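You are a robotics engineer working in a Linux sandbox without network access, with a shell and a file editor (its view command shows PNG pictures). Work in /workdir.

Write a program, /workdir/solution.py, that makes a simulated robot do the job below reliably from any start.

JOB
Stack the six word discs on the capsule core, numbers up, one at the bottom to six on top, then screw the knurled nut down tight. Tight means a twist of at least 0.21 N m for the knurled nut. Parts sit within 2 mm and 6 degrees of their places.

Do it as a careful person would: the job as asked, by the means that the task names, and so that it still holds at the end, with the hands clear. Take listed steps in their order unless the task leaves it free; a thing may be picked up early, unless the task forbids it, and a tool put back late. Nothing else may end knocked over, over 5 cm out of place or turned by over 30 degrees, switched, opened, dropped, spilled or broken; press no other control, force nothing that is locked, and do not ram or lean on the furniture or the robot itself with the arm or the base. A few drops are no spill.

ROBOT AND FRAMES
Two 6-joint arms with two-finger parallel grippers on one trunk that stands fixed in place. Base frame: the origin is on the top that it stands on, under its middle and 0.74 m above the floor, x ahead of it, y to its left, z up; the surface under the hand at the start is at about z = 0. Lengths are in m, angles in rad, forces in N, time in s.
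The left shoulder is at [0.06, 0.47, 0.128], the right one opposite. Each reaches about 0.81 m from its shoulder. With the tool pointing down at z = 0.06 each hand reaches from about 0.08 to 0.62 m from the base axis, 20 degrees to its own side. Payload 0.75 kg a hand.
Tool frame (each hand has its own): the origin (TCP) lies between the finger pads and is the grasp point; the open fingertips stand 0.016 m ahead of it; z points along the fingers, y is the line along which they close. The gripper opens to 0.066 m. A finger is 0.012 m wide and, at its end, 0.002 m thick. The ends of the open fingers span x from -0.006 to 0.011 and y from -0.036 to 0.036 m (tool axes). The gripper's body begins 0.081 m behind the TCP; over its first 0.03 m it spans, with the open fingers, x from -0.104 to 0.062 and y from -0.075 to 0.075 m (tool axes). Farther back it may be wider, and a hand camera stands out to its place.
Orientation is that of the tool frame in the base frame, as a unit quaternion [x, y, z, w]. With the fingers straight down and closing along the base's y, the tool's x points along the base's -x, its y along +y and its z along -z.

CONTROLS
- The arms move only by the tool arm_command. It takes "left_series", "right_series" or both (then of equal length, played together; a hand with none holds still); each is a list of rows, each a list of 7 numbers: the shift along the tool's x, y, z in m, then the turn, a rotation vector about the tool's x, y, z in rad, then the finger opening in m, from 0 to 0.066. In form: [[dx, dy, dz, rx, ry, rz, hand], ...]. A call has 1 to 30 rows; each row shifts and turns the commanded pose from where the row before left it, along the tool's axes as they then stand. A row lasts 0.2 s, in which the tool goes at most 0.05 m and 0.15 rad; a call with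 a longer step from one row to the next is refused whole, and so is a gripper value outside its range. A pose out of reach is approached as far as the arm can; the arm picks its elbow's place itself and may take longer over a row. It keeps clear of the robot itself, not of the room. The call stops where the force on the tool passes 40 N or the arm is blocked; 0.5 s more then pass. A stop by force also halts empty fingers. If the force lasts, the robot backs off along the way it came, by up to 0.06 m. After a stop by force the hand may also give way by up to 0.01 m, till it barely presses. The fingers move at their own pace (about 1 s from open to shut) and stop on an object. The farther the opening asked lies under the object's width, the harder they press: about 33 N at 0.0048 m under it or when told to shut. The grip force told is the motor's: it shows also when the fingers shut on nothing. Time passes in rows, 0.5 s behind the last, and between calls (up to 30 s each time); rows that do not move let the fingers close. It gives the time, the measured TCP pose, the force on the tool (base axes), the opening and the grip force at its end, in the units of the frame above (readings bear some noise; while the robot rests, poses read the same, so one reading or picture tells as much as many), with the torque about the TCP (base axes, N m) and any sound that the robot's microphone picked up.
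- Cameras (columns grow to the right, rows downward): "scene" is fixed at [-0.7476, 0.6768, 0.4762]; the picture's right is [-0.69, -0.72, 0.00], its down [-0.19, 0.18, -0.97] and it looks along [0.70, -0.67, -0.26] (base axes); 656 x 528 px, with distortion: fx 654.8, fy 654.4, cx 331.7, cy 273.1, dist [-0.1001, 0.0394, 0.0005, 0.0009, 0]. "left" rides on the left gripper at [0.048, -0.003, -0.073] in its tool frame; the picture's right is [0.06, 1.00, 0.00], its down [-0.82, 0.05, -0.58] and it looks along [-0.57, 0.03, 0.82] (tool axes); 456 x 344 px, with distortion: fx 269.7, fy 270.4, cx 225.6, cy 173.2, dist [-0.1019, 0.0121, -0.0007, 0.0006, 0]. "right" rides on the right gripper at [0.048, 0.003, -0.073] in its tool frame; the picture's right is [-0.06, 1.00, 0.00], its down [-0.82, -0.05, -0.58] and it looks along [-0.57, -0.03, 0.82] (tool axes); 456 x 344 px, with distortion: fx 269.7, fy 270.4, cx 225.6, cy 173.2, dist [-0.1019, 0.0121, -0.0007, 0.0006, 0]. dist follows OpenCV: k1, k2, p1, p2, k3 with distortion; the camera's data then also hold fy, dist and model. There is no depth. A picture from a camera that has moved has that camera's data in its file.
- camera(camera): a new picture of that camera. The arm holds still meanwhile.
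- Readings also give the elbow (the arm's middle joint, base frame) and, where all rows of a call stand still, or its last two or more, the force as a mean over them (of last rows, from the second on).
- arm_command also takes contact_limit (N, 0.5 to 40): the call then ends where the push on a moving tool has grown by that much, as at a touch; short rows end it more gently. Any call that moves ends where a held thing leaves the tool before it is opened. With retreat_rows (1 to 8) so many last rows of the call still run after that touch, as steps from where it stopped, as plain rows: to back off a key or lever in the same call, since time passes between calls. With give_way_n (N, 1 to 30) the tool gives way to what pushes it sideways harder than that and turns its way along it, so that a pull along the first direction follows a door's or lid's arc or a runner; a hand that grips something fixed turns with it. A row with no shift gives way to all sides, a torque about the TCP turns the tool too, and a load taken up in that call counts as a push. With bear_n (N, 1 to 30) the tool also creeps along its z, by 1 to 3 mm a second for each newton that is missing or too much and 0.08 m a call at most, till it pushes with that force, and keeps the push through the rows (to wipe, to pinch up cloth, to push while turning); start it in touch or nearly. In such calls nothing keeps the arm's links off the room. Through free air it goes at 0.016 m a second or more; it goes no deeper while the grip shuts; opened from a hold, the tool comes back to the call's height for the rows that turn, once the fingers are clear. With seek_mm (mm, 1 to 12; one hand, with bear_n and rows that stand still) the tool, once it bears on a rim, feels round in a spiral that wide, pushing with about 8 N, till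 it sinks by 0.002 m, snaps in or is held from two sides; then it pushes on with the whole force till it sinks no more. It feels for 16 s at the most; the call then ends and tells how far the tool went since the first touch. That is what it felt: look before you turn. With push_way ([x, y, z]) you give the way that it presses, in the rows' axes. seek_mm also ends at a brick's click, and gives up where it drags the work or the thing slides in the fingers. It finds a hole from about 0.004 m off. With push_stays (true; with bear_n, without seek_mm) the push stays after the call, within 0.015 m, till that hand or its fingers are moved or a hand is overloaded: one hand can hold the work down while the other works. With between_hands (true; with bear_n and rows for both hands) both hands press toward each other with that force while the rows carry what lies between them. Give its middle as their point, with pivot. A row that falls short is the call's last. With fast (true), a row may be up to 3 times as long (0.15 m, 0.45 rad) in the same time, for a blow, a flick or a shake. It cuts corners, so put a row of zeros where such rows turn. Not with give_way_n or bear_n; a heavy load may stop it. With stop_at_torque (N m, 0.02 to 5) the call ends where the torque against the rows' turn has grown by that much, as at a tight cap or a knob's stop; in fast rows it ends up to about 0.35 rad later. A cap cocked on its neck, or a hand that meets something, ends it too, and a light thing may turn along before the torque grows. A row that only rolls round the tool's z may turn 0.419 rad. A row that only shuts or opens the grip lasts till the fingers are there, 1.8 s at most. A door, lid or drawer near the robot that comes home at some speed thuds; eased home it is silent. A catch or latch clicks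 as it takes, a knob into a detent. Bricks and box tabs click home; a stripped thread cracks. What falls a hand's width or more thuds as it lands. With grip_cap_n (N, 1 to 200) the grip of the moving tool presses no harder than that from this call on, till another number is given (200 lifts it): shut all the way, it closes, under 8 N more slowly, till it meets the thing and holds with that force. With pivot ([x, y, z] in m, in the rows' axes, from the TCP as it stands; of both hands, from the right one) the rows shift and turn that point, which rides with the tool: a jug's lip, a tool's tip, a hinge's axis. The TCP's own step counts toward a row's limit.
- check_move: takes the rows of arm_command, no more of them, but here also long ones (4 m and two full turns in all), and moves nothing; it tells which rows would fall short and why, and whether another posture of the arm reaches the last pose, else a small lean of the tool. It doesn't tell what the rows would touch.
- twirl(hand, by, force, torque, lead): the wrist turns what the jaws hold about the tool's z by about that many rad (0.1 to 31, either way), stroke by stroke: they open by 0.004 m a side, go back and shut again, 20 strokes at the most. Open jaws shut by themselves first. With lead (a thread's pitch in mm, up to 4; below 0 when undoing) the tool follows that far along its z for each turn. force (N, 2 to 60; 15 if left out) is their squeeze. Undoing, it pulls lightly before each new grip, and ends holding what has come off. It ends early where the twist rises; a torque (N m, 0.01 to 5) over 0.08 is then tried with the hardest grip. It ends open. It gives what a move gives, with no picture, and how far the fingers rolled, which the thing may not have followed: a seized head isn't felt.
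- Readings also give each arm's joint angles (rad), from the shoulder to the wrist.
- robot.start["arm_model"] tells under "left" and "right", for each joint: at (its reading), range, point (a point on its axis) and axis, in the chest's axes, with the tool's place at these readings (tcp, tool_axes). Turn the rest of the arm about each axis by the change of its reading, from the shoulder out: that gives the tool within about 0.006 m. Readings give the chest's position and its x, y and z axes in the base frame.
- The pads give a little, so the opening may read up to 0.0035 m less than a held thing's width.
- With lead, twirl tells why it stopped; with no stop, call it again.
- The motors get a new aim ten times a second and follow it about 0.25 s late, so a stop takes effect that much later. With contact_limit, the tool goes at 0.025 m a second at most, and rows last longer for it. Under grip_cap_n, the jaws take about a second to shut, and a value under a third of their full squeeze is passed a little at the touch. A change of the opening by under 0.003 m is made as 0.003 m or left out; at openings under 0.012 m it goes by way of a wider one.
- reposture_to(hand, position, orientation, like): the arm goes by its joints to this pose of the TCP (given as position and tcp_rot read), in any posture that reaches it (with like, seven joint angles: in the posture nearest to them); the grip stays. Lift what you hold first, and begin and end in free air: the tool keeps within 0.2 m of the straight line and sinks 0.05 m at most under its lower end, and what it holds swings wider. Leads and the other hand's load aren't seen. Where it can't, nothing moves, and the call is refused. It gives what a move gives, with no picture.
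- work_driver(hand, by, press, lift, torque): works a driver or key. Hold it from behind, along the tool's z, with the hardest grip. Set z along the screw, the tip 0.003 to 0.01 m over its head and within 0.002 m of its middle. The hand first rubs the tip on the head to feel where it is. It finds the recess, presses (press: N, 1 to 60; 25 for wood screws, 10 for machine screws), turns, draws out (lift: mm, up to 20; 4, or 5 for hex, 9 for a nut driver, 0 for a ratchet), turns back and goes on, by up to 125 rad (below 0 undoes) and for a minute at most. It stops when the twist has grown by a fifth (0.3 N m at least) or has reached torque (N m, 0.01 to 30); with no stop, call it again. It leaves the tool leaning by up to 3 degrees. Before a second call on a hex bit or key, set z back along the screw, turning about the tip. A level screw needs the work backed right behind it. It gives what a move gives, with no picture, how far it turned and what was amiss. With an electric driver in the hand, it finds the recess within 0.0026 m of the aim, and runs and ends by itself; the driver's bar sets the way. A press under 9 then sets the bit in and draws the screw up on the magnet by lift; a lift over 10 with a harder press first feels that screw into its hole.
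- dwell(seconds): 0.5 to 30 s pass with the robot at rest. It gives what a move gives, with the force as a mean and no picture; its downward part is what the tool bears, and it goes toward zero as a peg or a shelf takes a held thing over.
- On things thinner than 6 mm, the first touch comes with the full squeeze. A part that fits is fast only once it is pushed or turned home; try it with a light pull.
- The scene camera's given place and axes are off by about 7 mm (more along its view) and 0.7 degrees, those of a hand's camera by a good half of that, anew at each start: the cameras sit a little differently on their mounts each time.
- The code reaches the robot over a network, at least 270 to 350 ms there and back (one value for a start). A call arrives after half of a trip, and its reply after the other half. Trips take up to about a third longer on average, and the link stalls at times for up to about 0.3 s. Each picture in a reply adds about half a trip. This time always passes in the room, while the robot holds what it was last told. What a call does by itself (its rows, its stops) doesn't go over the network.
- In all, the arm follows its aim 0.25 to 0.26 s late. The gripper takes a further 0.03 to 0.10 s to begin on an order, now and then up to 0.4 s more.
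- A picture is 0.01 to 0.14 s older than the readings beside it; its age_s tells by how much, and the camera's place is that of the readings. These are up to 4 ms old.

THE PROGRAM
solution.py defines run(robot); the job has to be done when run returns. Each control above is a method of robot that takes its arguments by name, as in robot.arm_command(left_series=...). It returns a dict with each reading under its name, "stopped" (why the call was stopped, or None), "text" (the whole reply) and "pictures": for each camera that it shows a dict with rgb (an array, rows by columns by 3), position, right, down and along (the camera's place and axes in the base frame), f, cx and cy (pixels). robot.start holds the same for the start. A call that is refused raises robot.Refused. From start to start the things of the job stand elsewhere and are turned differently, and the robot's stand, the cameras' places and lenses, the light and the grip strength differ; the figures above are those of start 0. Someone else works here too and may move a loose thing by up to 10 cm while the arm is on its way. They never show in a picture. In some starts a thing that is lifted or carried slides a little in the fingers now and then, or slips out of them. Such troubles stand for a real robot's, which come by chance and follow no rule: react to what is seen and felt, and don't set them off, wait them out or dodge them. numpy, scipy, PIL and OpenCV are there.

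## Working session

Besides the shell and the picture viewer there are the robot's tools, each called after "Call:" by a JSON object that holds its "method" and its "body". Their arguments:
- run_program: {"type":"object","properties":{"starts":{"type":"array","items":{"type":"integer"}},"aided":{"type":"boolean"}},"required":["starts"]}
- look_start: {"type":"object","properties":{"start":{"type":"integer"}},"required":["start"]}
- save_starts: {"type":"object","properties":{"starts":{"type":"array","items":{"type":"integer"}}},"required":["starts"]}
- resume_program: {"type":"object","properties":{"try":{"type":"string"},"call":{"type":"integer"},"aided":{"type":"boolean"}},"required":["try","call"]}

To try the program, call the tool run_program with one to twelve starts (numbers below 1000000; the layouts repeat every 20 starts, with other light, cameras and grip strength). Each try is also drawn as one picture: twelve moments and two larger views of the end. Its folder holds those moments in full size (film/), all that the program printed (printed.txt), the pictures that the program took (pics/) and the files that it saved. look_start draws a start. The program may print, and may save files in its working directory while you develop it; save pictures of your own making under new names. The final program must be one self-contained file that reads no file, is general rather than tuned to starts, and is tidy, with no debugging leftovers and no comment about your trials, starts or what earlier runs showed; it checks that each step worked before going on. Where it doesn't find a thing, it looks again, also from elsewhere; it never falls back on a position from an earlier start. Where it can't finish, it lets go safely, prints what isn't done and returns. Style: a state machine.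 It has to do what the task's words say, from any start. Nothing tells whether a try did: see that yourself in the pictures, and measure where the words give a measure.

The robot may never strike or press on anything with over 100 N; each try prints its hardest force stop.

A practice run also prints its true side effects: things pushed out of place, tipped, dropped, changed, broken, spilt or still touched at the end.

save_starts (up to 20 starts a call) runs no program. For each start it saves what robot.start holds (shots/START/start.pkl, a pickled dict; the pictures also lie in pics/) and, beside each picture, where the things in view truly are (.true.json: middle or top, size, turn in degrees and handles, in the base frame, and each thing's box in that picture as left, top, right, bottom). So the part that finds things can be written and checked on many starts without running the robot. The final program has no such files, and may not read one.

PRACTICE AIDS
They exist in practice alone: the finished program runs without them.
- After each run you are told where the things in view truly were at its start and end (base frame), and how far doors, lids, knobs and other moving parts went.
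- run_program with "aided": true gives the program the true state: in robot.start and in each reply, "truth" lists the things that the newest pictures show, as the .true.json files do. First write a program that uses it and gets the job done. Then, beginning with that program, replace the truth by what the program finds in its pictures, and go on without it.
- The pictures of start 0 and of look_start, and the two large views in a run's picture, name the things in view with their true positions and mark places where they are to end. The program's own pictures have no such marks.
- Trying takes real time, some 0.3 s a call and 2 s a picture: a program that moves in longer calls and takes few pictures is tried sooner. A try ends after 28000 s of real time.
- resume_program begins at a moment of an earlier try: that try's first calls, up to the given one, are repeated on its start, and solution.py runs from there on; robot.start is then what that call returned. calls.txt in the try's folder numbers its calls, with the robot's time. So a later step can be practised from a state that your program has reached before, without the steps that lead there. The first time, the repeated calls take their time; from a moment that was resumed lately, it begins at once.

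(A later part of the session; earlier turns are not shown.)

View /workdir/dev/sc0.png

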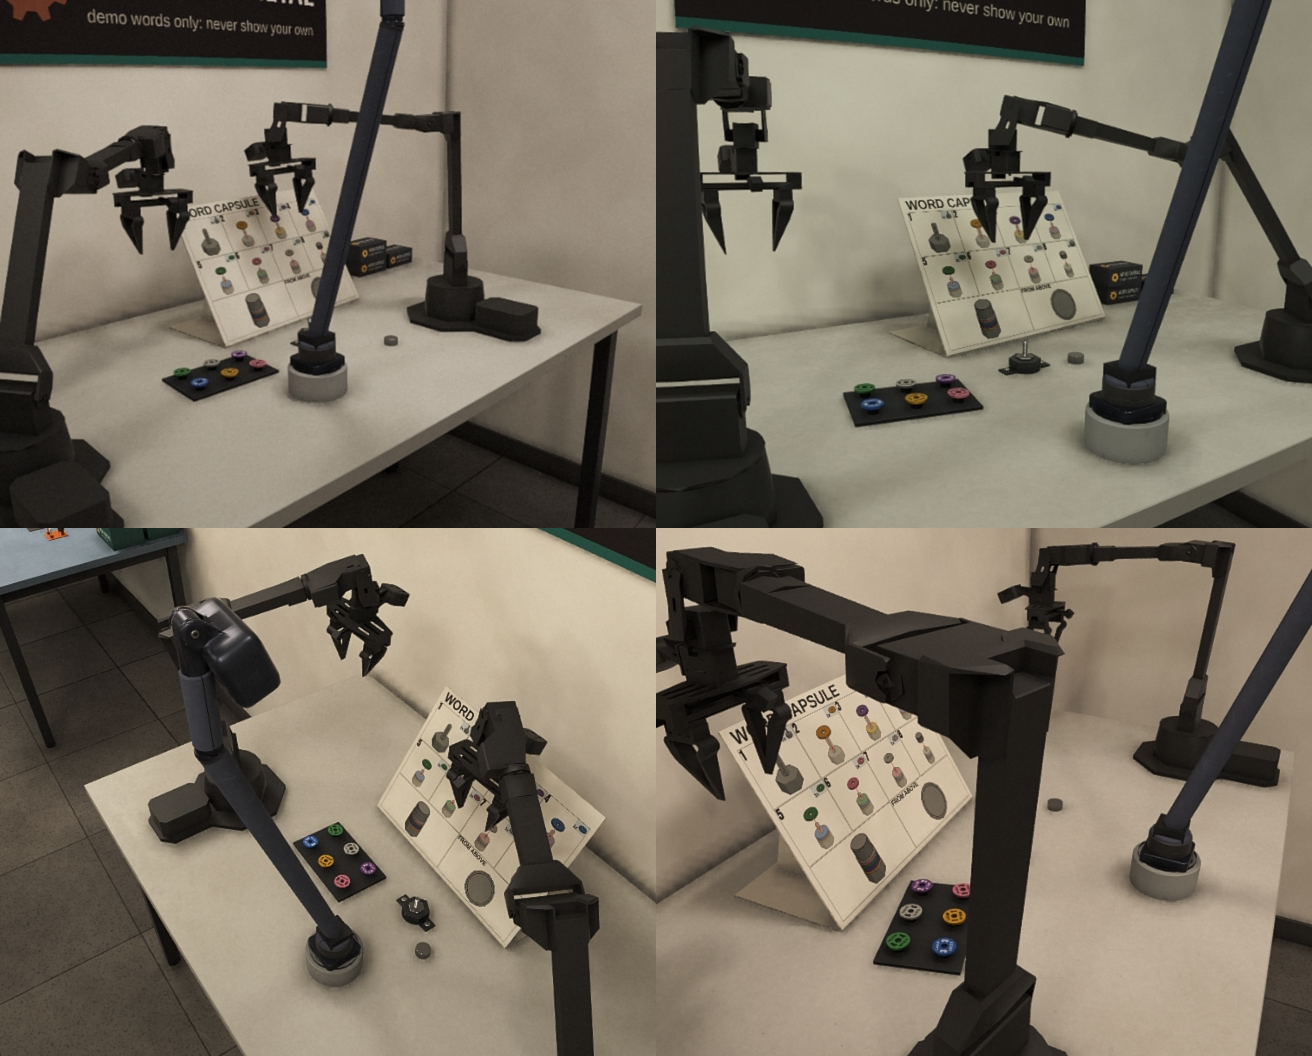

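View /workdir/dev/sc4.png

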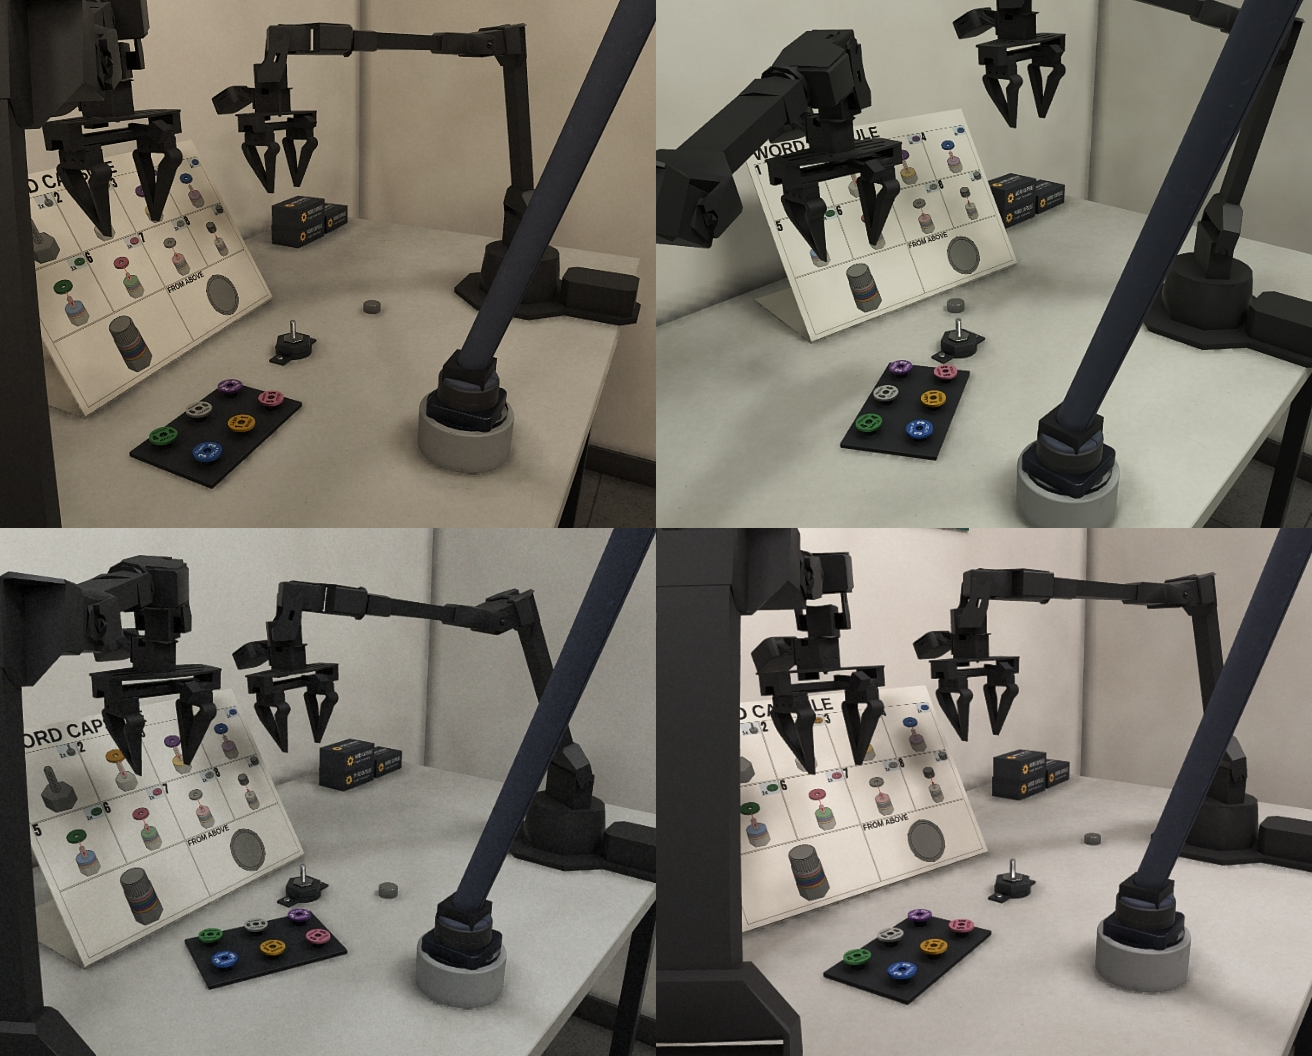

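View /workdir/dev/sc16.png

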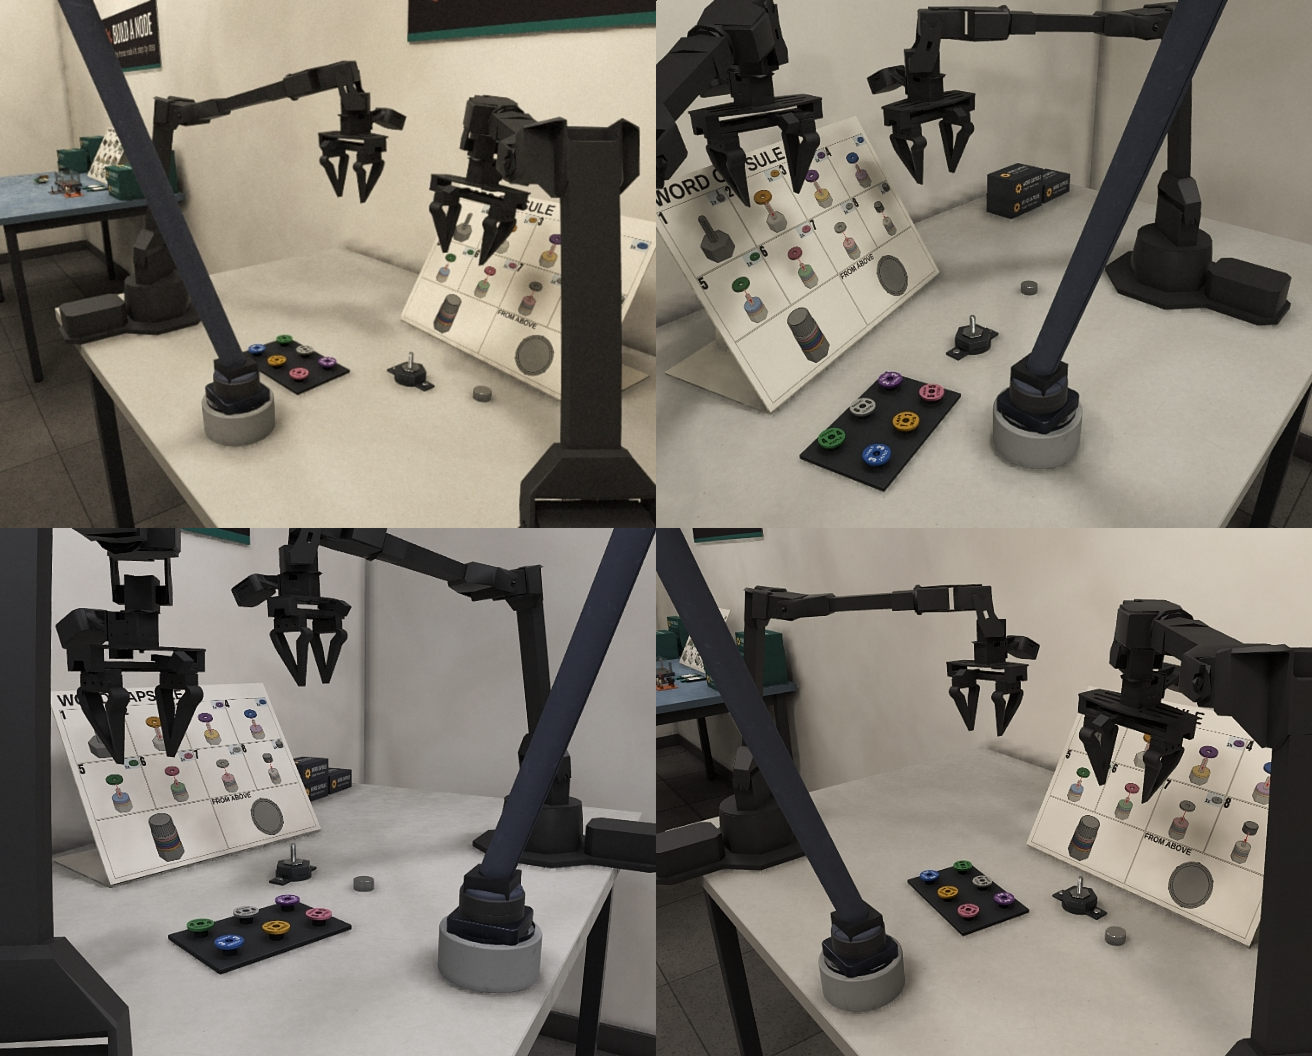

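```bash
cd /workdir; cat > dev/base.py <<'E'
import numpy as np, cv2, pickle, time
from scipy.spatial.transform import Rotation as Rot
np.set_printoptions(precision=4, suppress=True, linewidth=200)
def pose(r,h): return np.array(r[h+'_position']), Rot.from_quat(r[h+'_tcp_rot']).as_matrix()
DOWN=np.diag([-1.,1,-1])
def orient(yaw,tilt=0.0):
    return Rot.from_euler('z',yaw).as_matrix()@Rot.from_euler('y',-tilt).as_matrix()@DOWN
def rows_between(p0,R0,p1,R1,gap,step=0.03,turn=0.12):
    rv=Rot.from_matrix(R0.T@R1).as_rotvec()
    n=max(1,int(np.ceil(max(np.linalg.norm(p1-p0)/step,np.linalg.norm(rv)/turn))))
    rows=[];R=R0
    for i in range(n):
        rows.append([*(R.T@(p1-p0)/n),*(rv/n),gap]); R=R@Rot.from_rotvec(rv/n).as_matrix()
    return [[float(v) for v in r] for r in rows]
LOG=[]
def log(tag,r):
    LOG.append((tag,r)); 
def dump():
    pickle.dump(LOG,open('log.pkl','wb'))
E
cat dev/base.py > solution.py; cat >> solution.py <<'E'
def run(robot):
    r=robot.start
    print([m for m in dir(robot) if not m.startswith('_')])
    T={}
    for t in r['truth']: T.setdefault(t['name'],[]).append(t)
    print(r['truth'])
    cmd={h:pose(r,h) for h in ('left','right')}
    def go(h,p,R,gap=0.066,**k):
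        p=np.array(p,float)
        rows=rows_between(*cmd[h],p,R,gap)
        t=time.time()
        r=robot.arm_command(**{h+'_series':rows},**k)
        cmd[h]=(p,R)
        q,S=pose(r,h)
        print('GO',h,p,'err',(q-p)*1000,np.degrees(Rot.from_matrix(S@R.T).as_rotvec()),r['stopped'],list(r['pictures']),'t',r['time'],'F',r[h+'_contact_force'],r[h+'_joint angles'],round(time.time()-t,1))
        log('go',r)
        return r
    def cam(h):
        r=robot.camera(camera=h); log('cam',r); print('CAM',r['text'][:300]); return r
    core=np.array(T['capsule core'][0]['centre']); nut=np.array(T['knurled nut'][0]['centre']); st=np.array(T['disc stand'][0]['centre'])
    r=go('right',[core[0]-0.05,core[1]-0.03,0.2],orient(0)); print(r['text'])
    cam('right')
    go('right',[core[0],core[1],0.10],orient(0)); cam('right')
    go('right',[core[0],core[1],0.07],orient(0)); cam('right')
    go('right',[nut[0],nut[1],0.07],orient(0)); cam('right')
    go('right',[nut[0],nut[1],0.03],orient(0)); cam('right')
    go('right',[nut[0],nut[1]-0.1,0.15],orient(0))
    go('left',[st[0]-0.05,st[1],0.18],orient(0)); cam('left')
    go('left',[st[0],st[1],0.08],orient(0)); cam('left')
    d=np.array(T['word disc'][0]['centre'])
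    go('left',[d[0],d[1],0.05],orient(0)); cam('left')
    go('left',[d[0],d[1],0.06],orient(0),gap=0.04); cam('left')
    go('left',[d[0],d[1],0.06],orient(0),gap=0.0); cam('left')
    dump()
E
```

```text
(no output)
```

Call:
{"method": "run_program", "body": {"starts": [1], "aided": true}}

```text
start 1: the program ran to its end; ended at 24 s after 21 calls; force stops 0; side effects: none; picture: runs/003_start1/film.png
truly, at the start (base frame, m): word disc middle [0.22, 0.175, 0.019], turned -85.0 degrees; word disc middle [0.267, 0.105, 0.019], turned -103.0 degrees; word disc middle [0.231, 0.234, 0.019], turned -94.0 degrees; word disc middle [0.29, 0.223, 0.019], turned -121.0 degrees; word disc middle [0.208, 0.117, 0.019], turned -76.0 degrees; word disc middle [0.279, 0.164, 0.019], turned -112.0 degrees; knurled nut middle [0.269, -0.144, 0.007], turned 97.0 degrees; capsule core middle [0.285, -0.05, 0.028], turned -90.0 degrees; capsule leaflet middle [0.519, -0.158, 0.133], turned -82.0 degrees; disc stand middle [0.249, 0.17, 0.01], turned -101.0 degrees
truly, at the end (base frame, m): word disc middle [0.22, 0.175, 0.019], turned -85.0 degrees; word disc middle [0.267, 0.105, 0.019], turned -103.0 degrees; word disc middle [0.231, 0.234, 0.019], turned -94.0 degrees; word disc middle [0.29, 0.223, 0.019], turned -121.0 degrees; word disc middle [0.208, 0.117, 0.019], turned -76.0 degrees; word disc middle [0.279, 0.164, 0.019], turned -112.0 degrees; knurled nut middle [0.269, -0.144, 0.007], turned 97.0 degrees; disc stand middle [0.249, 0.17, 0.01], turned -101.0 degrees; capsule core middle [0.285, -0.05, 0.028], turned -90.0 degrees; capsule leaflet middle [0.519, -0.158, 0.133], turned -82.0 degrees; boxed capsule kit middle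 [0.573, -0.517, 0.066], turned -89.0 degrees; boxed capsule kit middle [0.577, -0.52, 0.022], turned -90.0 degrees
.5
left_position: [0.4113, 0.3457, 0.2217]
left_tcp_rot: [0.001, 1.0, 0.002, -0.007]
left_contact_force: [-1.1, 0.3, 0.4]
left_moment: [0.04, -0.08, -0.04]
left_finger_gap: 0.066
left_grasp_force: 0.0
left_joint angles: [0.339, 0.054, 0.0, 1.525, 0.002, 1.576, 0.335]
left_elbow: [0.1319, 0.4449, 0.4241]
right_position: [0.2344, -0.0777, 0.1955]
right_tcp_rot: [-0.001, 1.0, -0.007, -0.004]
right_contact_force: [3.7, 7.7, 3.5]
right_moment: [-0.13, 0.11, 0.0]
right_finger_gap: 0.066
right_grasp_force: 0.0
right_joint angles: [1.152, 0.253, 0.0, 1.346, 0.002, 1.559, 1.148]
right_elbow: [0.1139, -0.3491, 0.4039]
right joints allow a turn about the tool's z of: [1.745, -4.189]
chest position: [-0.0, 0.0001, 0.1279]
chest axes: [[1.0, 0.0, 0.0], [0.0, 1.0, 0.0], [0.0, 0.0, 1.0]]
CAM taken
GO right [ 0.285 -0.05   0.1  ] err [ 0.  -1.1  0.8] [-0.2292  0.1146 -0.2292] None [] t 3.8 F [-2.7, -5.9, 0.6] [1.077, 0.452, 0.0, 1.358, 0.002, 1.335, 1.079] 1.4
CAM taken
GO right [ 0.285 -0.05   0.07 ] err [0.8 0.4 5. ] [ 0.2292 -0.1146 -0.1146] None [] t 5.3 F [0.1, 1.2, 2.6] [1.077, 0.476, 0.0, 1.408, 0.002, 1.251, 1.079] 1.1
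CAM taken
GO right [ 0.269 -0.144  0.07 ] err [-2.4  0.6 -3.1] [-0.5729  0.4584  0.    ] None [] t 7.5 F [3.1, 6.0, -0.2] [1.007, 0.222, 0.0, 1.838, 0.002, 1.094, 1.005] 1.5
CAM taken
GO right [ 0.269 -0.144  0.03 ] err [0.4 0.7 4.7] [ 0.3438 -0.2292  0.    ] None [] t 9.3 F [-0.4, 0.4, 3.3] [1.0, 0.269, 0.0, 1.892, 0.002, 0.972, 0.998] 1.3
CAM taken
GO right [ 0.269 -0.244  0.15 ] err [-1.2 -0.8 -2.9] [-0.2292  0.3438  0.    ] None [] t 11.8 F [1.0, 1.4, -1.4] [0.826, -0.129, 0.0, 1.991, 0.002, 1.286, 0.824] 2.0
GO left [0.199 0.17  0.18 ] err [-1.6  0.4 -1. ] [ 0.1146 -0.3438 -0.3438] None [] t 14.7 F [-0.7, 1.9, 1.4] [1.143, -0.084, 0.0, 1.833, -0.005, 1.393, 1.138] 3.0
CAM taken
GO left [0.249 0.17  0.08 ] err [ 1.5 -1.6  4.4] [-0.1146 -0.573   0.2292] None [] t 16.9 F [1.7, -1.0, 2.7] [1.012, 0.096, 0.0, 1.948, -0.009, 1.091, 1.018] 1.6
CAM taken
GO left [0.22  0.175 0.05 ] err [ 3.4 -0.5  3. ] [ 0.     -0.4584  0.    ] None [] t 18.7 F [0.8, -1.2, 2.9] [1.07, 0.098, 0.0, 2.068, -0.009, 0.972, 1.075] 1.3
CAM taken
GO left [0.22  0.175 0.06 ] err [ 0.7  4.5 -6.4] [1.2605 0.     0.1146] None [] t 20.7 F [0.5, -1.6, -4.0] [1.072, 0.094, 0.0, 2.07, -0.012, 0.998, 1.079] 1.0
CAM taken
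GO left [0.22  0.175 0.06 ] err [ 0.9  4.1 -5.3] [1.2605 0.     0.1146] None [] t 23.0 F [2.0, -2.3, -3.4] [1.072, 0.093, 0.0, 2.068, -0.01, 1.0, 1.079] 1.5
CAM taken
```

```bash
cd /workdir; ls runs/003_start1 runs/003_start1/*/; head -c 2500 runs/003_start1/printed.txt; cat runs/003_start1/calls.txt | cut -c1-200 | head -8
cat > dev/mont.py <<'E'
import sys,cv2,numpy as np
def mont(files,out,cols=3,scale=1.0,crop=None):
    ims=[]
    for f in files:
        im=cv2.imread(f) if isinstance(f,str) else f
        if crop: im=im[crop[1]:crop[3],crop[0]:crop[2]]
        im=cv2.resize(im,None,fx=scale,fy=scale,interpolation=cv2.INTER_CUBIC)
        if isinstance(f,str): cv2.putText(im,f.split('/')[-1][:-4],(3,12),0,0.45,(0,255,255),1)
        ims.append(im)
    h=max(i.shape[0] for i in ims); w=max(i.shape[1] for i in ims)
    ims=[cv2.copyMakeBorder(i,0,h-i.shape[0],0,w-i.shape[1],0) for i in ims]
    while len(ims)%cols: ims.append(np.zeros_like(ims[0]))
    cv2.imwrite(out,np.vstack([np.hstack(ims[i:i+cols]) for i in range(0,len(ims),cols)]))
if __name__=='__main__':
    mont(sys.argv[4:],sys.argv[1],int(sys.argv[2]),float(sys.argv[3]))
E
python3 dev/mont.py dev/m.png 3 1 $(ls runs/003_start1/pics/*.png | grep -v 000_ | head -12)
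```

```text
runs/003_start1:
calls.txt
film
film.png
log.pkl
pics
printed.txt
solution.py

runs/003_start1/film/:
00_0s.png
01_0s.png
02_5s.png
03_5s.png
04_12s.png
05_12s.png
06_17s.png
07_17s.png
08_23s.png
09_23s.png
10_24s.png
11_24s.png

runs/003_start1/pics/:
000_left.json
000_left.png
000_right.json
000_right.png
000_scene.json
000_scene.png
002_right.json
002_right.png
004_right.json
004_right.png
007_right.json
007_right.png
009_right.json
009_right.png
011_right.json
011_right.png
015_left.json
015_left.png
018_left.json
018_left.png
020_left.json
020_left.png
022_left.json
022_left.png
025_left.json
025_left.png
['Refused', 'start']
[{'name': 'word disc', 'centre': [0.22, 0.175, 0.019], 'size': [0.03, 0.03, 0.003], 'yaw': -85.0, 'tilt': 0, 'foot_top_z': [0.017, 0.02]}, {'name': 'word disc', 'centre': [0.267, 0.105, 0.019], 'size': [0.03, 0.03, 0.003], 'yaw': -103.0, 'tilt': 0, 'foot_top_z': [0.017, 0.02]}, {'name': 'word disc', 'centre': [0.231, 0.234, 0.019], 'size': [0.03, 0.03, 0.003], 'yaw': -94.0, 'tilt': 0, 'foot_top_z': [0.017, 0.02]}, {'name': 'word disc', 'centre': [0.29, 0.223, 0.019], 'size': [0.03, 0.03, 0.003], 'yaw': -121.0, 'tilt': 0, 'foot_top_z': [0.017, 0.02]}, {'name': 'word disc', 'centre': [0.208, 0.117, 0.019], 'size': [0.03, 0.03, 0.003], 'yaw': -76.0, 'tilt': 0, 'foot_top_z': [0.017, 0.02]}, {'name': 'word disc', 'centre': [0.279, 0.164, 0.019], 'size': [0.03, 0.03, 0.003], 'yaw': -112.0, 'tilt': 0, 'foot_top_z': [0.017, 0.02]}, {'name': 'knurled nut', 'centre': [0.269, -0.144, 0.007], 'size': [0.028, 0.028, 0.014], 'yaw': 97.0, 'tilt': 0, 'foot_top_z': [0.0, 0.014]}, {'name': 'capsule core', 'centre': [0.285, -0.05, 0.028], 'size': [0.027, 0.031, 0.04], 'yaw': -90.0, 'tilt': 0, 'foot_top_z': [0.008, 0.048]}, {'name': 'capsule leaflet',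 'centre': [0.519, -0.158, 0.133], 'size': [0.42, 0.193, 0.265], 'yaw': -82.0, 'tilt': 0, 'foot_top_z': [0.0, 0.265]}, {'name': 'disc stand', 'centre': [0.249, 0.17, 0.01], 'size': [0.176, 0.112, 0.02], 'yaw': -101.0, 'tilt': 0, 'foot_top_z': [0.0, 0.02]}]
GO right [ 0.235 -0.08   0.2  ] err [-0.6  2.3 -4.5] [-0.8021  0.4584  0.1146] None [] t 1.5 F [3.7, 7.7, 3.5] [1.152, 0.253, 0.0, 1.346, 0.002, 1.559, 1.148] 1.2
time: 1.5
left_position: [0.4113, 0.3457, 0.2217]
left_tcp_rot: [0.001, 1.0, 0.002, -0.007]
left_contact_force: [-1.1, 0.3, 0.4]
left_moment: [0.04, -0.08, -0.04]
left_finger_gap: 0.066
left_grasp_force: 0.0
left_joint angles: [0.339, 0.054, 0.0, 1.525, 0.002, 1.576, 0.335]
left_elbow: [0.1319, 0.4449, 0.4241]
right_position: [0.2344, -0.0777, 0.1955]
right_tcp_rot: [-0.001, 1.0, -0.007, -0.004]
right_contact_force: [3.7, 7.7, 3.5]
right_moment: [-0.13, 0.11, 0.0]
right_finger_gap: 0.066
right_grasp_force: 0.0
right_joint angles: [1.152, 0.253, 0.0, 1.346, 0.002, 1.559, 1.148]
right_elbow: [0.1139, -0.3491, 0.4039]
right joints allow a turn about the tool's z of: [1.745, -4.189]
chest position: [-0.0, 0.0001, 0.1279]
chest axes: [[1.0, 0.0, 0.0], [0.0, 1.0, 0.0], [0.0, 0.0, 1.0]]
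CAM taken
GO right [ 0.285 -0.05   0.1  ] err [ 0.  -1.1  0.8] [-0.2292  0.1146 -0.2292] None [] t 3.8 F [-2.7, -5.9, 01 1.5 s arm_command
2 1.9 s camera
3 3.8 s arm_command
4 4.1 s camera
5 5.3 s arm_command
6 5.7 s camera
7 7.5 s arm_command
8 7.9 s camera
```

View /workdir/dev/m.png

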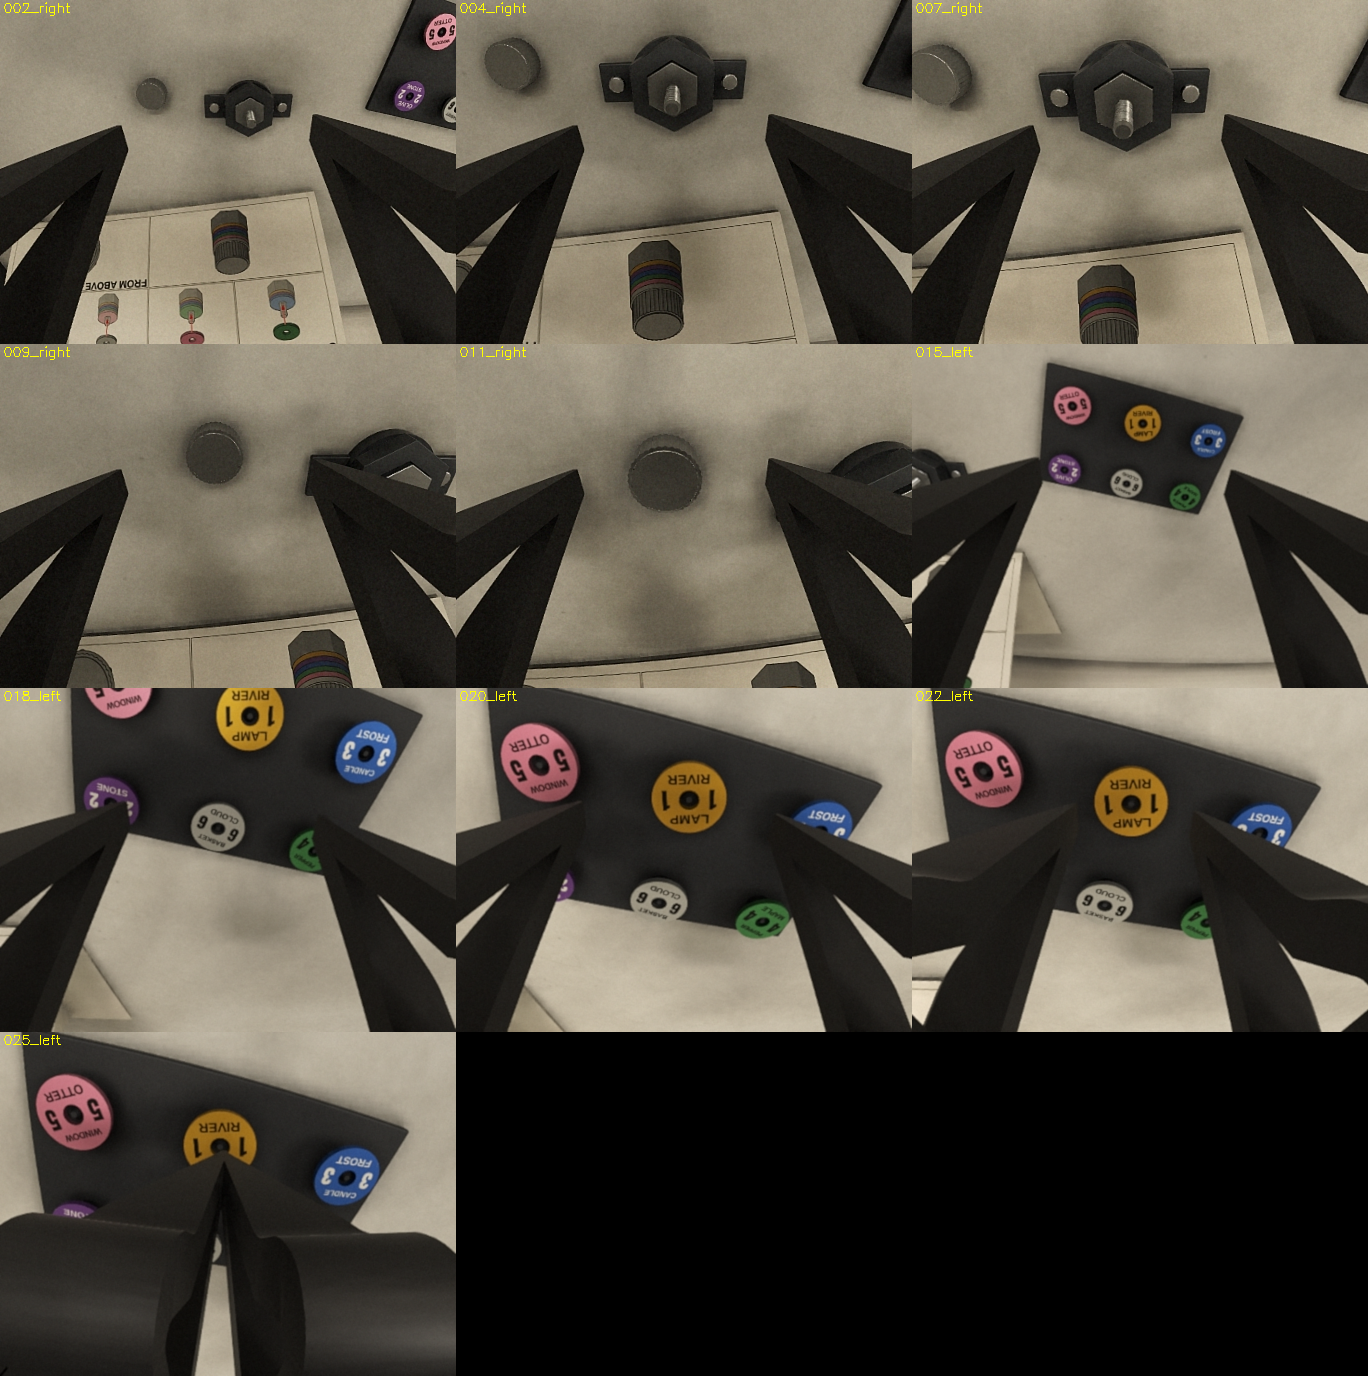

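```bash
cd /workdir; python3 -c "
import sys; sys.path.insert(0,'dev')
from mont import *
P='runs/003_start1/pics/'
a=cv2.imread(P+'007_right.png')[20:170,115:315]
b=cv2.imread(P+'011_right.png')[60:210,115:315]
c=cv2.imread(P+'020_left.png')[35:185,135:335]
d=cv2.imread(P+'025_left.png')[50:200,125:325]
g=lambda x:(255*(x/255.)**0.6).astype('uint8')
mont([g(a),g(b),g(c),g(d)],'dev/m.png',2,3.3)
"; cat runs/003_start1/pics/020_left.json
```

```text
{"position": [0.1751, 0.1712, 0.1247], "right": [-0.062, 0.998, -0.0003], "down": [0.8104, 0.0506, 0.5835], "along": [0.5825, 0.036, -0.8121], "f": 269.7, "cx": 225.6, "cy": 173.2, "fy": 270.4, "dist": [-0.1019, 0.0121, -0.0007, 0.0006, 0], "model": "radial", "age_s": 0.026}
```

View /workdir/dev/m.png

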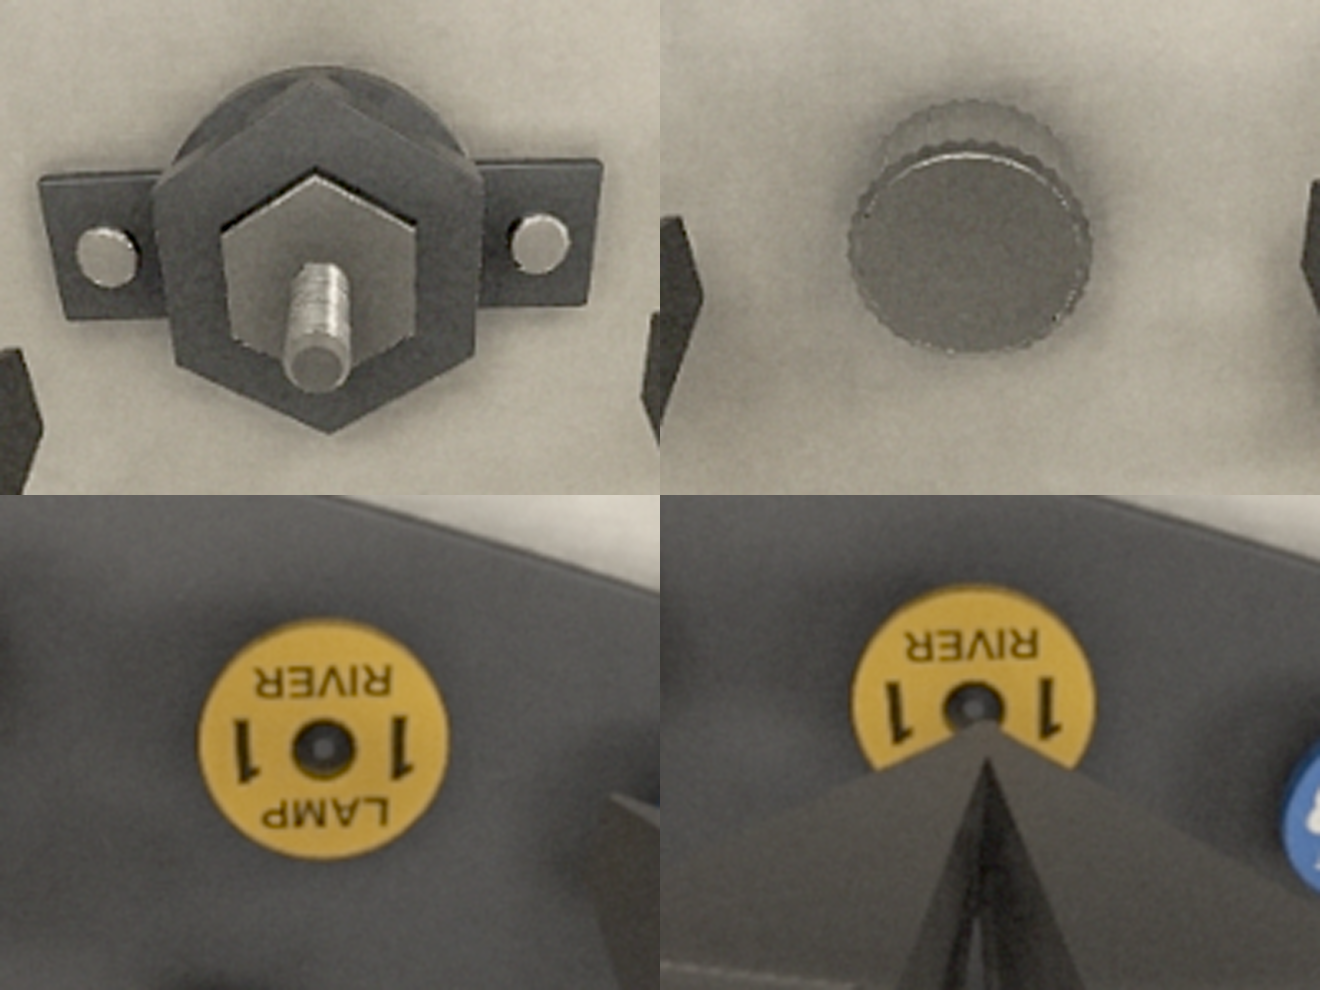

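View /workdir/runs/003_start1/film.png

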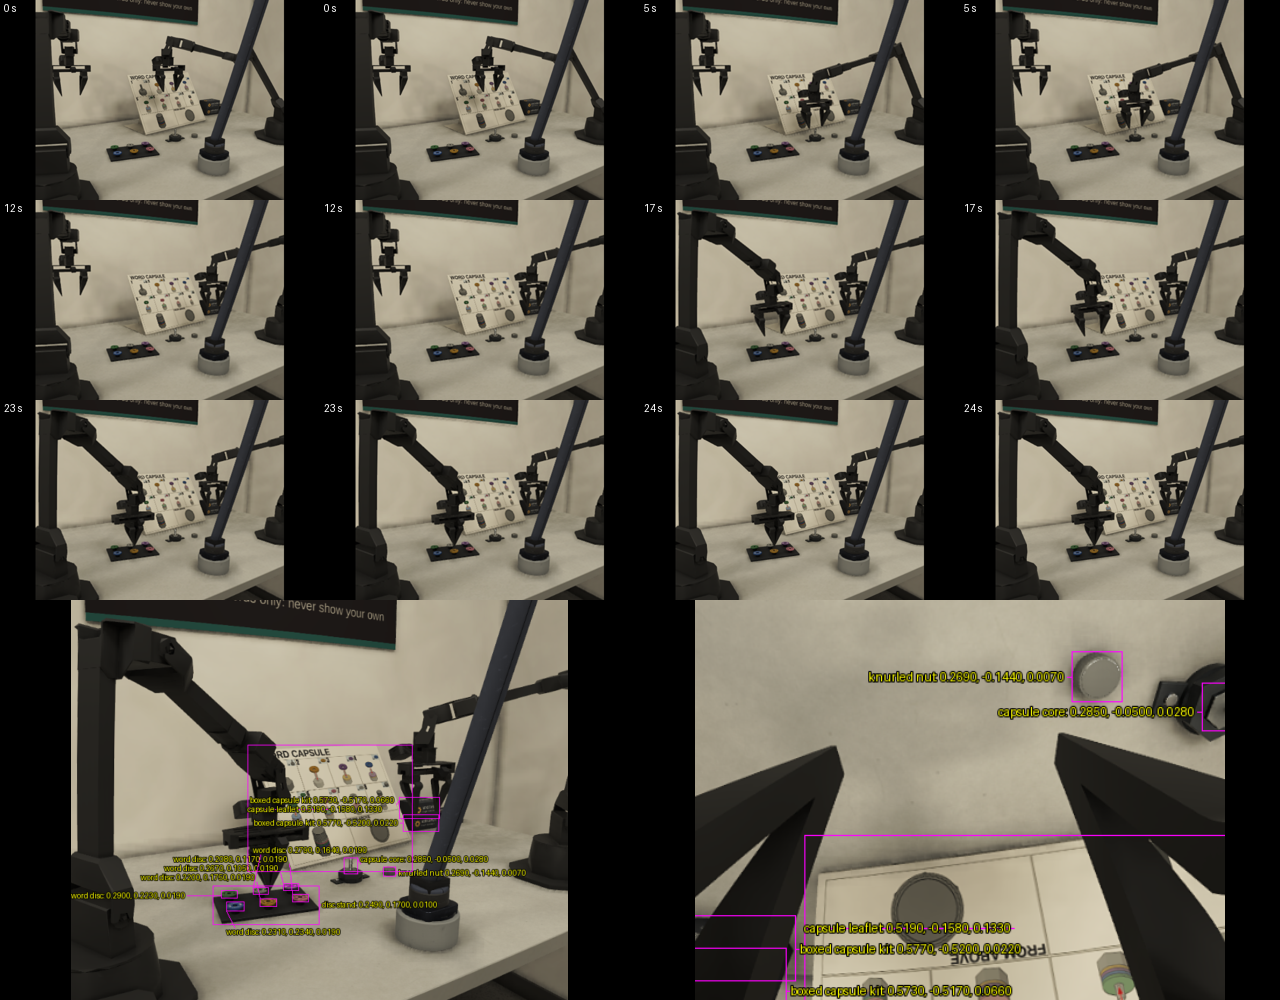

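```bash
cd /workdir; cat >> dev/base.py <<'E'
class Rig:
    def __init__(s,robot):
        s.robot=robot; r=robot.start; s.r=r
        s.T={}
        for t in r.get('truth',[]): s.T.setdefault(t['name'],[]).append(t)
        s.cmd={h:pose(r,h) for h in ('left','right')}
        s.gap={'left':0.066,'right':0.066}
        log('start',r)
    def go(s,h,p,R=None,gap=None,step=0.03,turn=0.12,quiet=False,hold=0,**k):
        p=np.array(p,float)
        if R is None: R=s.cmd[h][1]
        if gap is not None: s.gap[h]=gap
        rows=rows_between(*s.cmd[h],p,R,s.gap[h],step,turn)+[[0,0,0,0,0,0,s.gap[h]]]*hold
        for i in range(0,len(rows),30):
            r=s.robot.arm_command(**{h+'_series':rows[i:i+30]},**k)
        s.cmd[h]=(p,R); s.r=r
        q,S=pose(r,h)
        if not quiet: print('GO',h,p,'err',np.round((q-p)*1000,1),np.round(np.degrees(Rot.from_matrix(S@R.T).as_rotvec()),1),r['stopped'],'F',r[h+'_contact_force'],'gap',r[h+'_finger_gap'],r[h+'_grasp_force'])
        r['cmd']=(p,R); log('go',r)
        return r
    def cam(s,h,tag='cam'):
        r=s.robot.camera(camera=h); r['last']=s.r; log(tag,r); return r
E
cat dev/base.py > solution.py; cat >> solution.py <<'E'
def run(robot):
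    g=Rig(robot); T=g.T
    core=np.array(T['capsule core'][0]['centre']); st=np.array(T['disc stand'][0]['centre'])
    g.go('right',[0.25,-0.3,0.22],orient(0.8))
    h='left'
    mid=(core+st)/2
    D=np.radians
    for yaw in (0,-40,-80,-120,-160):
        f=np.array([np.cos(D(yaw)),np.sin(D(yaw)),0])
        for z in (0.17,0.12):
            g.go(h,np.array([mid[0],mid[1],z])-f*(z-0.06)*0.55,orient(D(yaw))); r=g.cam(h,'wide')
    print(list(r))
    for yaw,tilt in ((-150,0),(-100,0),(-60,0),(-60,15),(-60,30),(0,0),(60,0),(105,0),(105,-15)):
        g.go(h,[core[0]-0.01,core[1],0.11],orient(D(yaw),D(tilt))); g.cam(h,'core')
        g.go(h,[core[0],core[1],0.075],orient(D(yaw),D(tilt))); g.cam(h,'core')
    g.go(h,[core[0]-0.03,core[1],0.12],orient(D(20),0))
    g.go(h,[st[0],st[1]+0.03,0.12],orient(D(-70),0))
    p=np.array([st[0],st[1]+0.03,0.10])
    g.go(h,p); g.cam(h,'step')
    for ax in range(3):
        for d in [1]*5+[-1]*7+[1]*2:
            p=p.copy(); p[ax]+=d*0.002
            g.go(h,p); g.cam(h,'step')
    dump()
E
```

```text
(no output)
```

Call:
{"method": "run_program", "body": {"starts": [13], "aided": true}}

```text
start 13: the program ran to its end; ended at 134 s after 145 calls; force stops 0; side effects: none; picture: runs/004_start13/film.png
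truly, at the start (base frame, m): word disc middle [0.144, 0.131, 0.019], turned -72.0 degrees; word disc middle [0.206, 0.073, 0.019], turned -90.0 degrees; word disc middle [0.142, 0.191, 0.019], turned -81.0 degrees; word disc middle [0.202, 0.193, 0.019], turned -108.0 degrees; word disc middle [0.146, 0.071, 0.019], turned -63.0 degrees; word disc middle [0.204, 0.133, 0.019], turned -99.0 degrees; knurled nut middle [0.173, -0.083, 0.007], turned -179.0 degrees; capsule core middle [0.285, 0.05, 0.028], turned -90.0 degrees; capsule leaflet middle [0.476, -0.021, 0.133], turned -87.0 degrees; disc stand middle [0.174, 0.132, 0.01], turned -88.0 degrees
truly, at the end (base frame, m): word disc middle [0.144, 0.131, 0.019], turned -72.0 degrees; word disc middle [0.206, 0.073, 0.019], turned -90.0 degrees; word disc middle [0.142, 0.191, 0.019], turned -81.0 degrees; word disc middle [0.202, 0.193, 0.019], turned -108.0 degrees; word disc middle [0.146, 0.071, 0.019], turned -63.0 degrees; word disc middle [0.204, 0.133, 0.019], turned -99.0 degrees; knurled nut middle [0.173, -0.083, 0.007], turned -179.0 degrees; disc stand middle [0.174, 0.132, 0.01], turned -88.0 degrees; capsule core middle [0.285, 0.05, 0.028], turned -90.0 degrees; capsule leaflet middle [0.476, -0.021, 0.133], turned -87.0 degrees; boxed capsule kit middle [0.573, -0.417, 0.066], turned -89.0 degrees; boxed capsule kit middle [0.577, -0.42, 0.022], turned -90.0 degrees
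  ] err [ 0.2 -0.7 -4.3] [ 0.8 -0.  -0. ] None F [1.0, -6.6, -0.2] gap 0.0661 0.1
GO left [0.174 0.17  0.1  ] err [ 0.2  1.5 -4.3] [ 0.8 -0.  -0. ] None F [0.4, -0.6, -0.7] gap 0.0661 0.1
GO left [0.174 0.168 0.1  ] err [ 0.3  3.3 -4.2] [ 0.8 -0.  -0. ] None F [-0.7, 2.5, -0.8] gap 0.0661 0.0
GO left [0.174 0.166 0.1  ] err [ 1.2  3.2 -2. ] [ 0.4 -0.2  0.1] None F [-0.7, 5.8, -1.4] gap 0.0661 0.1
GO left [0.174 0.164 0.1  ] err [ 1.5  3.3 -1.7] [ 0.3 -0.2  0.1] None F [-1.8, 5.8, -0.7] gap 0.0661 0.1
GO left [0.174 0.162 0.1  ] err [ 2.   2.9 -1.2] [ 0.2 -0.3  0.1] None F [-2.2, 4.7, -0.5] gap 0.0661 0.1
GO left [0.174 0.16  0.1  ] err [ 2.4  2.8 -0.8] [ 0.2 -0.3  0.1] None F [-1.6, 5.5, -1.8] gap 0.0661 0.0
GO left [0.174 0.158 0.1  ] err [ 1.6  2.  -1.3] [ 0.2 -0.3  0.1] None F [-2.8, 5.7, -2.5] gap 0.0661 0.1
GO left [0.174 0.16  0.1  ] err [ 1.6 -0.2 -1.2] [ 0.2 -0.3  0.1] None F [1.0, 0.0, 1.0] gap 0.0661 0.0
GO left [0.174 0.162 0.1  ] err [ 1.3 -1.  -2.2] [ 0.4 -0.2  0.1] None F [1.5, -4.7, 1.0] gap 0.0661 0.1
GO left [0.174 0.162 0.102] err [ 1.2 -0.7 -4.3] [ 0.4 -0.2  0.1] None F [0.5, -2.6, -1.6] gap 0.0661 0.0
GO left [0.174 0.162 0.104] err [ 0.7  1.  -6.2] [ 0.8 -0.   0.1] None F [1.1, 0.0, -2.5] gap 0.0661 0.0
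GO left [0.174 0.162 0.106] err [ 0.2  2.2 -7.7] [1.2 0.1 0.1] None F [0.2, -1.2, -3.2] gap 0.0661 0.1
GO left [0.174 0.162 0.108] err [-0.1  2.9 -8.1] [1.4 0.2 0.1] None F [0.3, -1.1, -4.5] gap 0.0661 0.1
GO left [0.174 0.162 0.11 ] err [ 0.   2.6 -8. ] [1.4 0.2 0.1] None F [0.1, -1.0, -4.4] gap 0.0661 0.0
GO left [0.174 0.162 0.108] err [ 0.1  2.4 -5.6] [1.2 0.1 0.1] None F [0.8, -1.3, -1.6] gap 0.0661 0.1
GO left [0.174 0.162 0.106] err [ 0.6  1.4 -3.4] [ 0.8 -0.   0.1] None F [-0.2, -1.6, -1.5] gap 0.0661 0.1
GO left [0.174 0.162 0.104] err [ 0.9  0.2 -1.4] [ 0.6 -0.1  0.1] None F [0.5, -2.5, 0.0] gap 0.0661 0.0
GO left [0.174 0.162 0.102] err [ 1.3 -0.6  0.3] [ 0.3 -0.2  0.1] None F [0.6, -3.5, 2.5] gap 0.0661 0.1
GO left [0.174 0.162 0.1  ] err [ 1.4 -1.2  1.5] [ 0.1 -0.2  0.1] None F [1.2, -1.6, 2.4] gap 0.0661 0.1
GO left [0.174 0.162 0.098] err [ 1.6 -0.8  2.2] [-0.1 -0.3  0.1] None F [0.9, -1.4, 3.0] gap 0.0661 0.1
GO left [0.174 0.162 0.096] err [ 1.6 -0.9  2.2] [-0.2 -0.4  0.1] None F [0.2, -0.8, 3.2] gap 0.0661 0.0
GO left [0.174 0.162 0.098] err [ 1.5 -0.7 -0.1] [-0.1 -0.3  0.1] None F [-0.1, -1.0, 0.5] gap 0.0661 0.1
GO left [0.174 0.162 0.1  ] err [ 1.2  0.1 -2.4] [ 0.2 -0.3  0.1] None F [-0.8, 0.0, -0.3] gap 0.0661 0.0
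```

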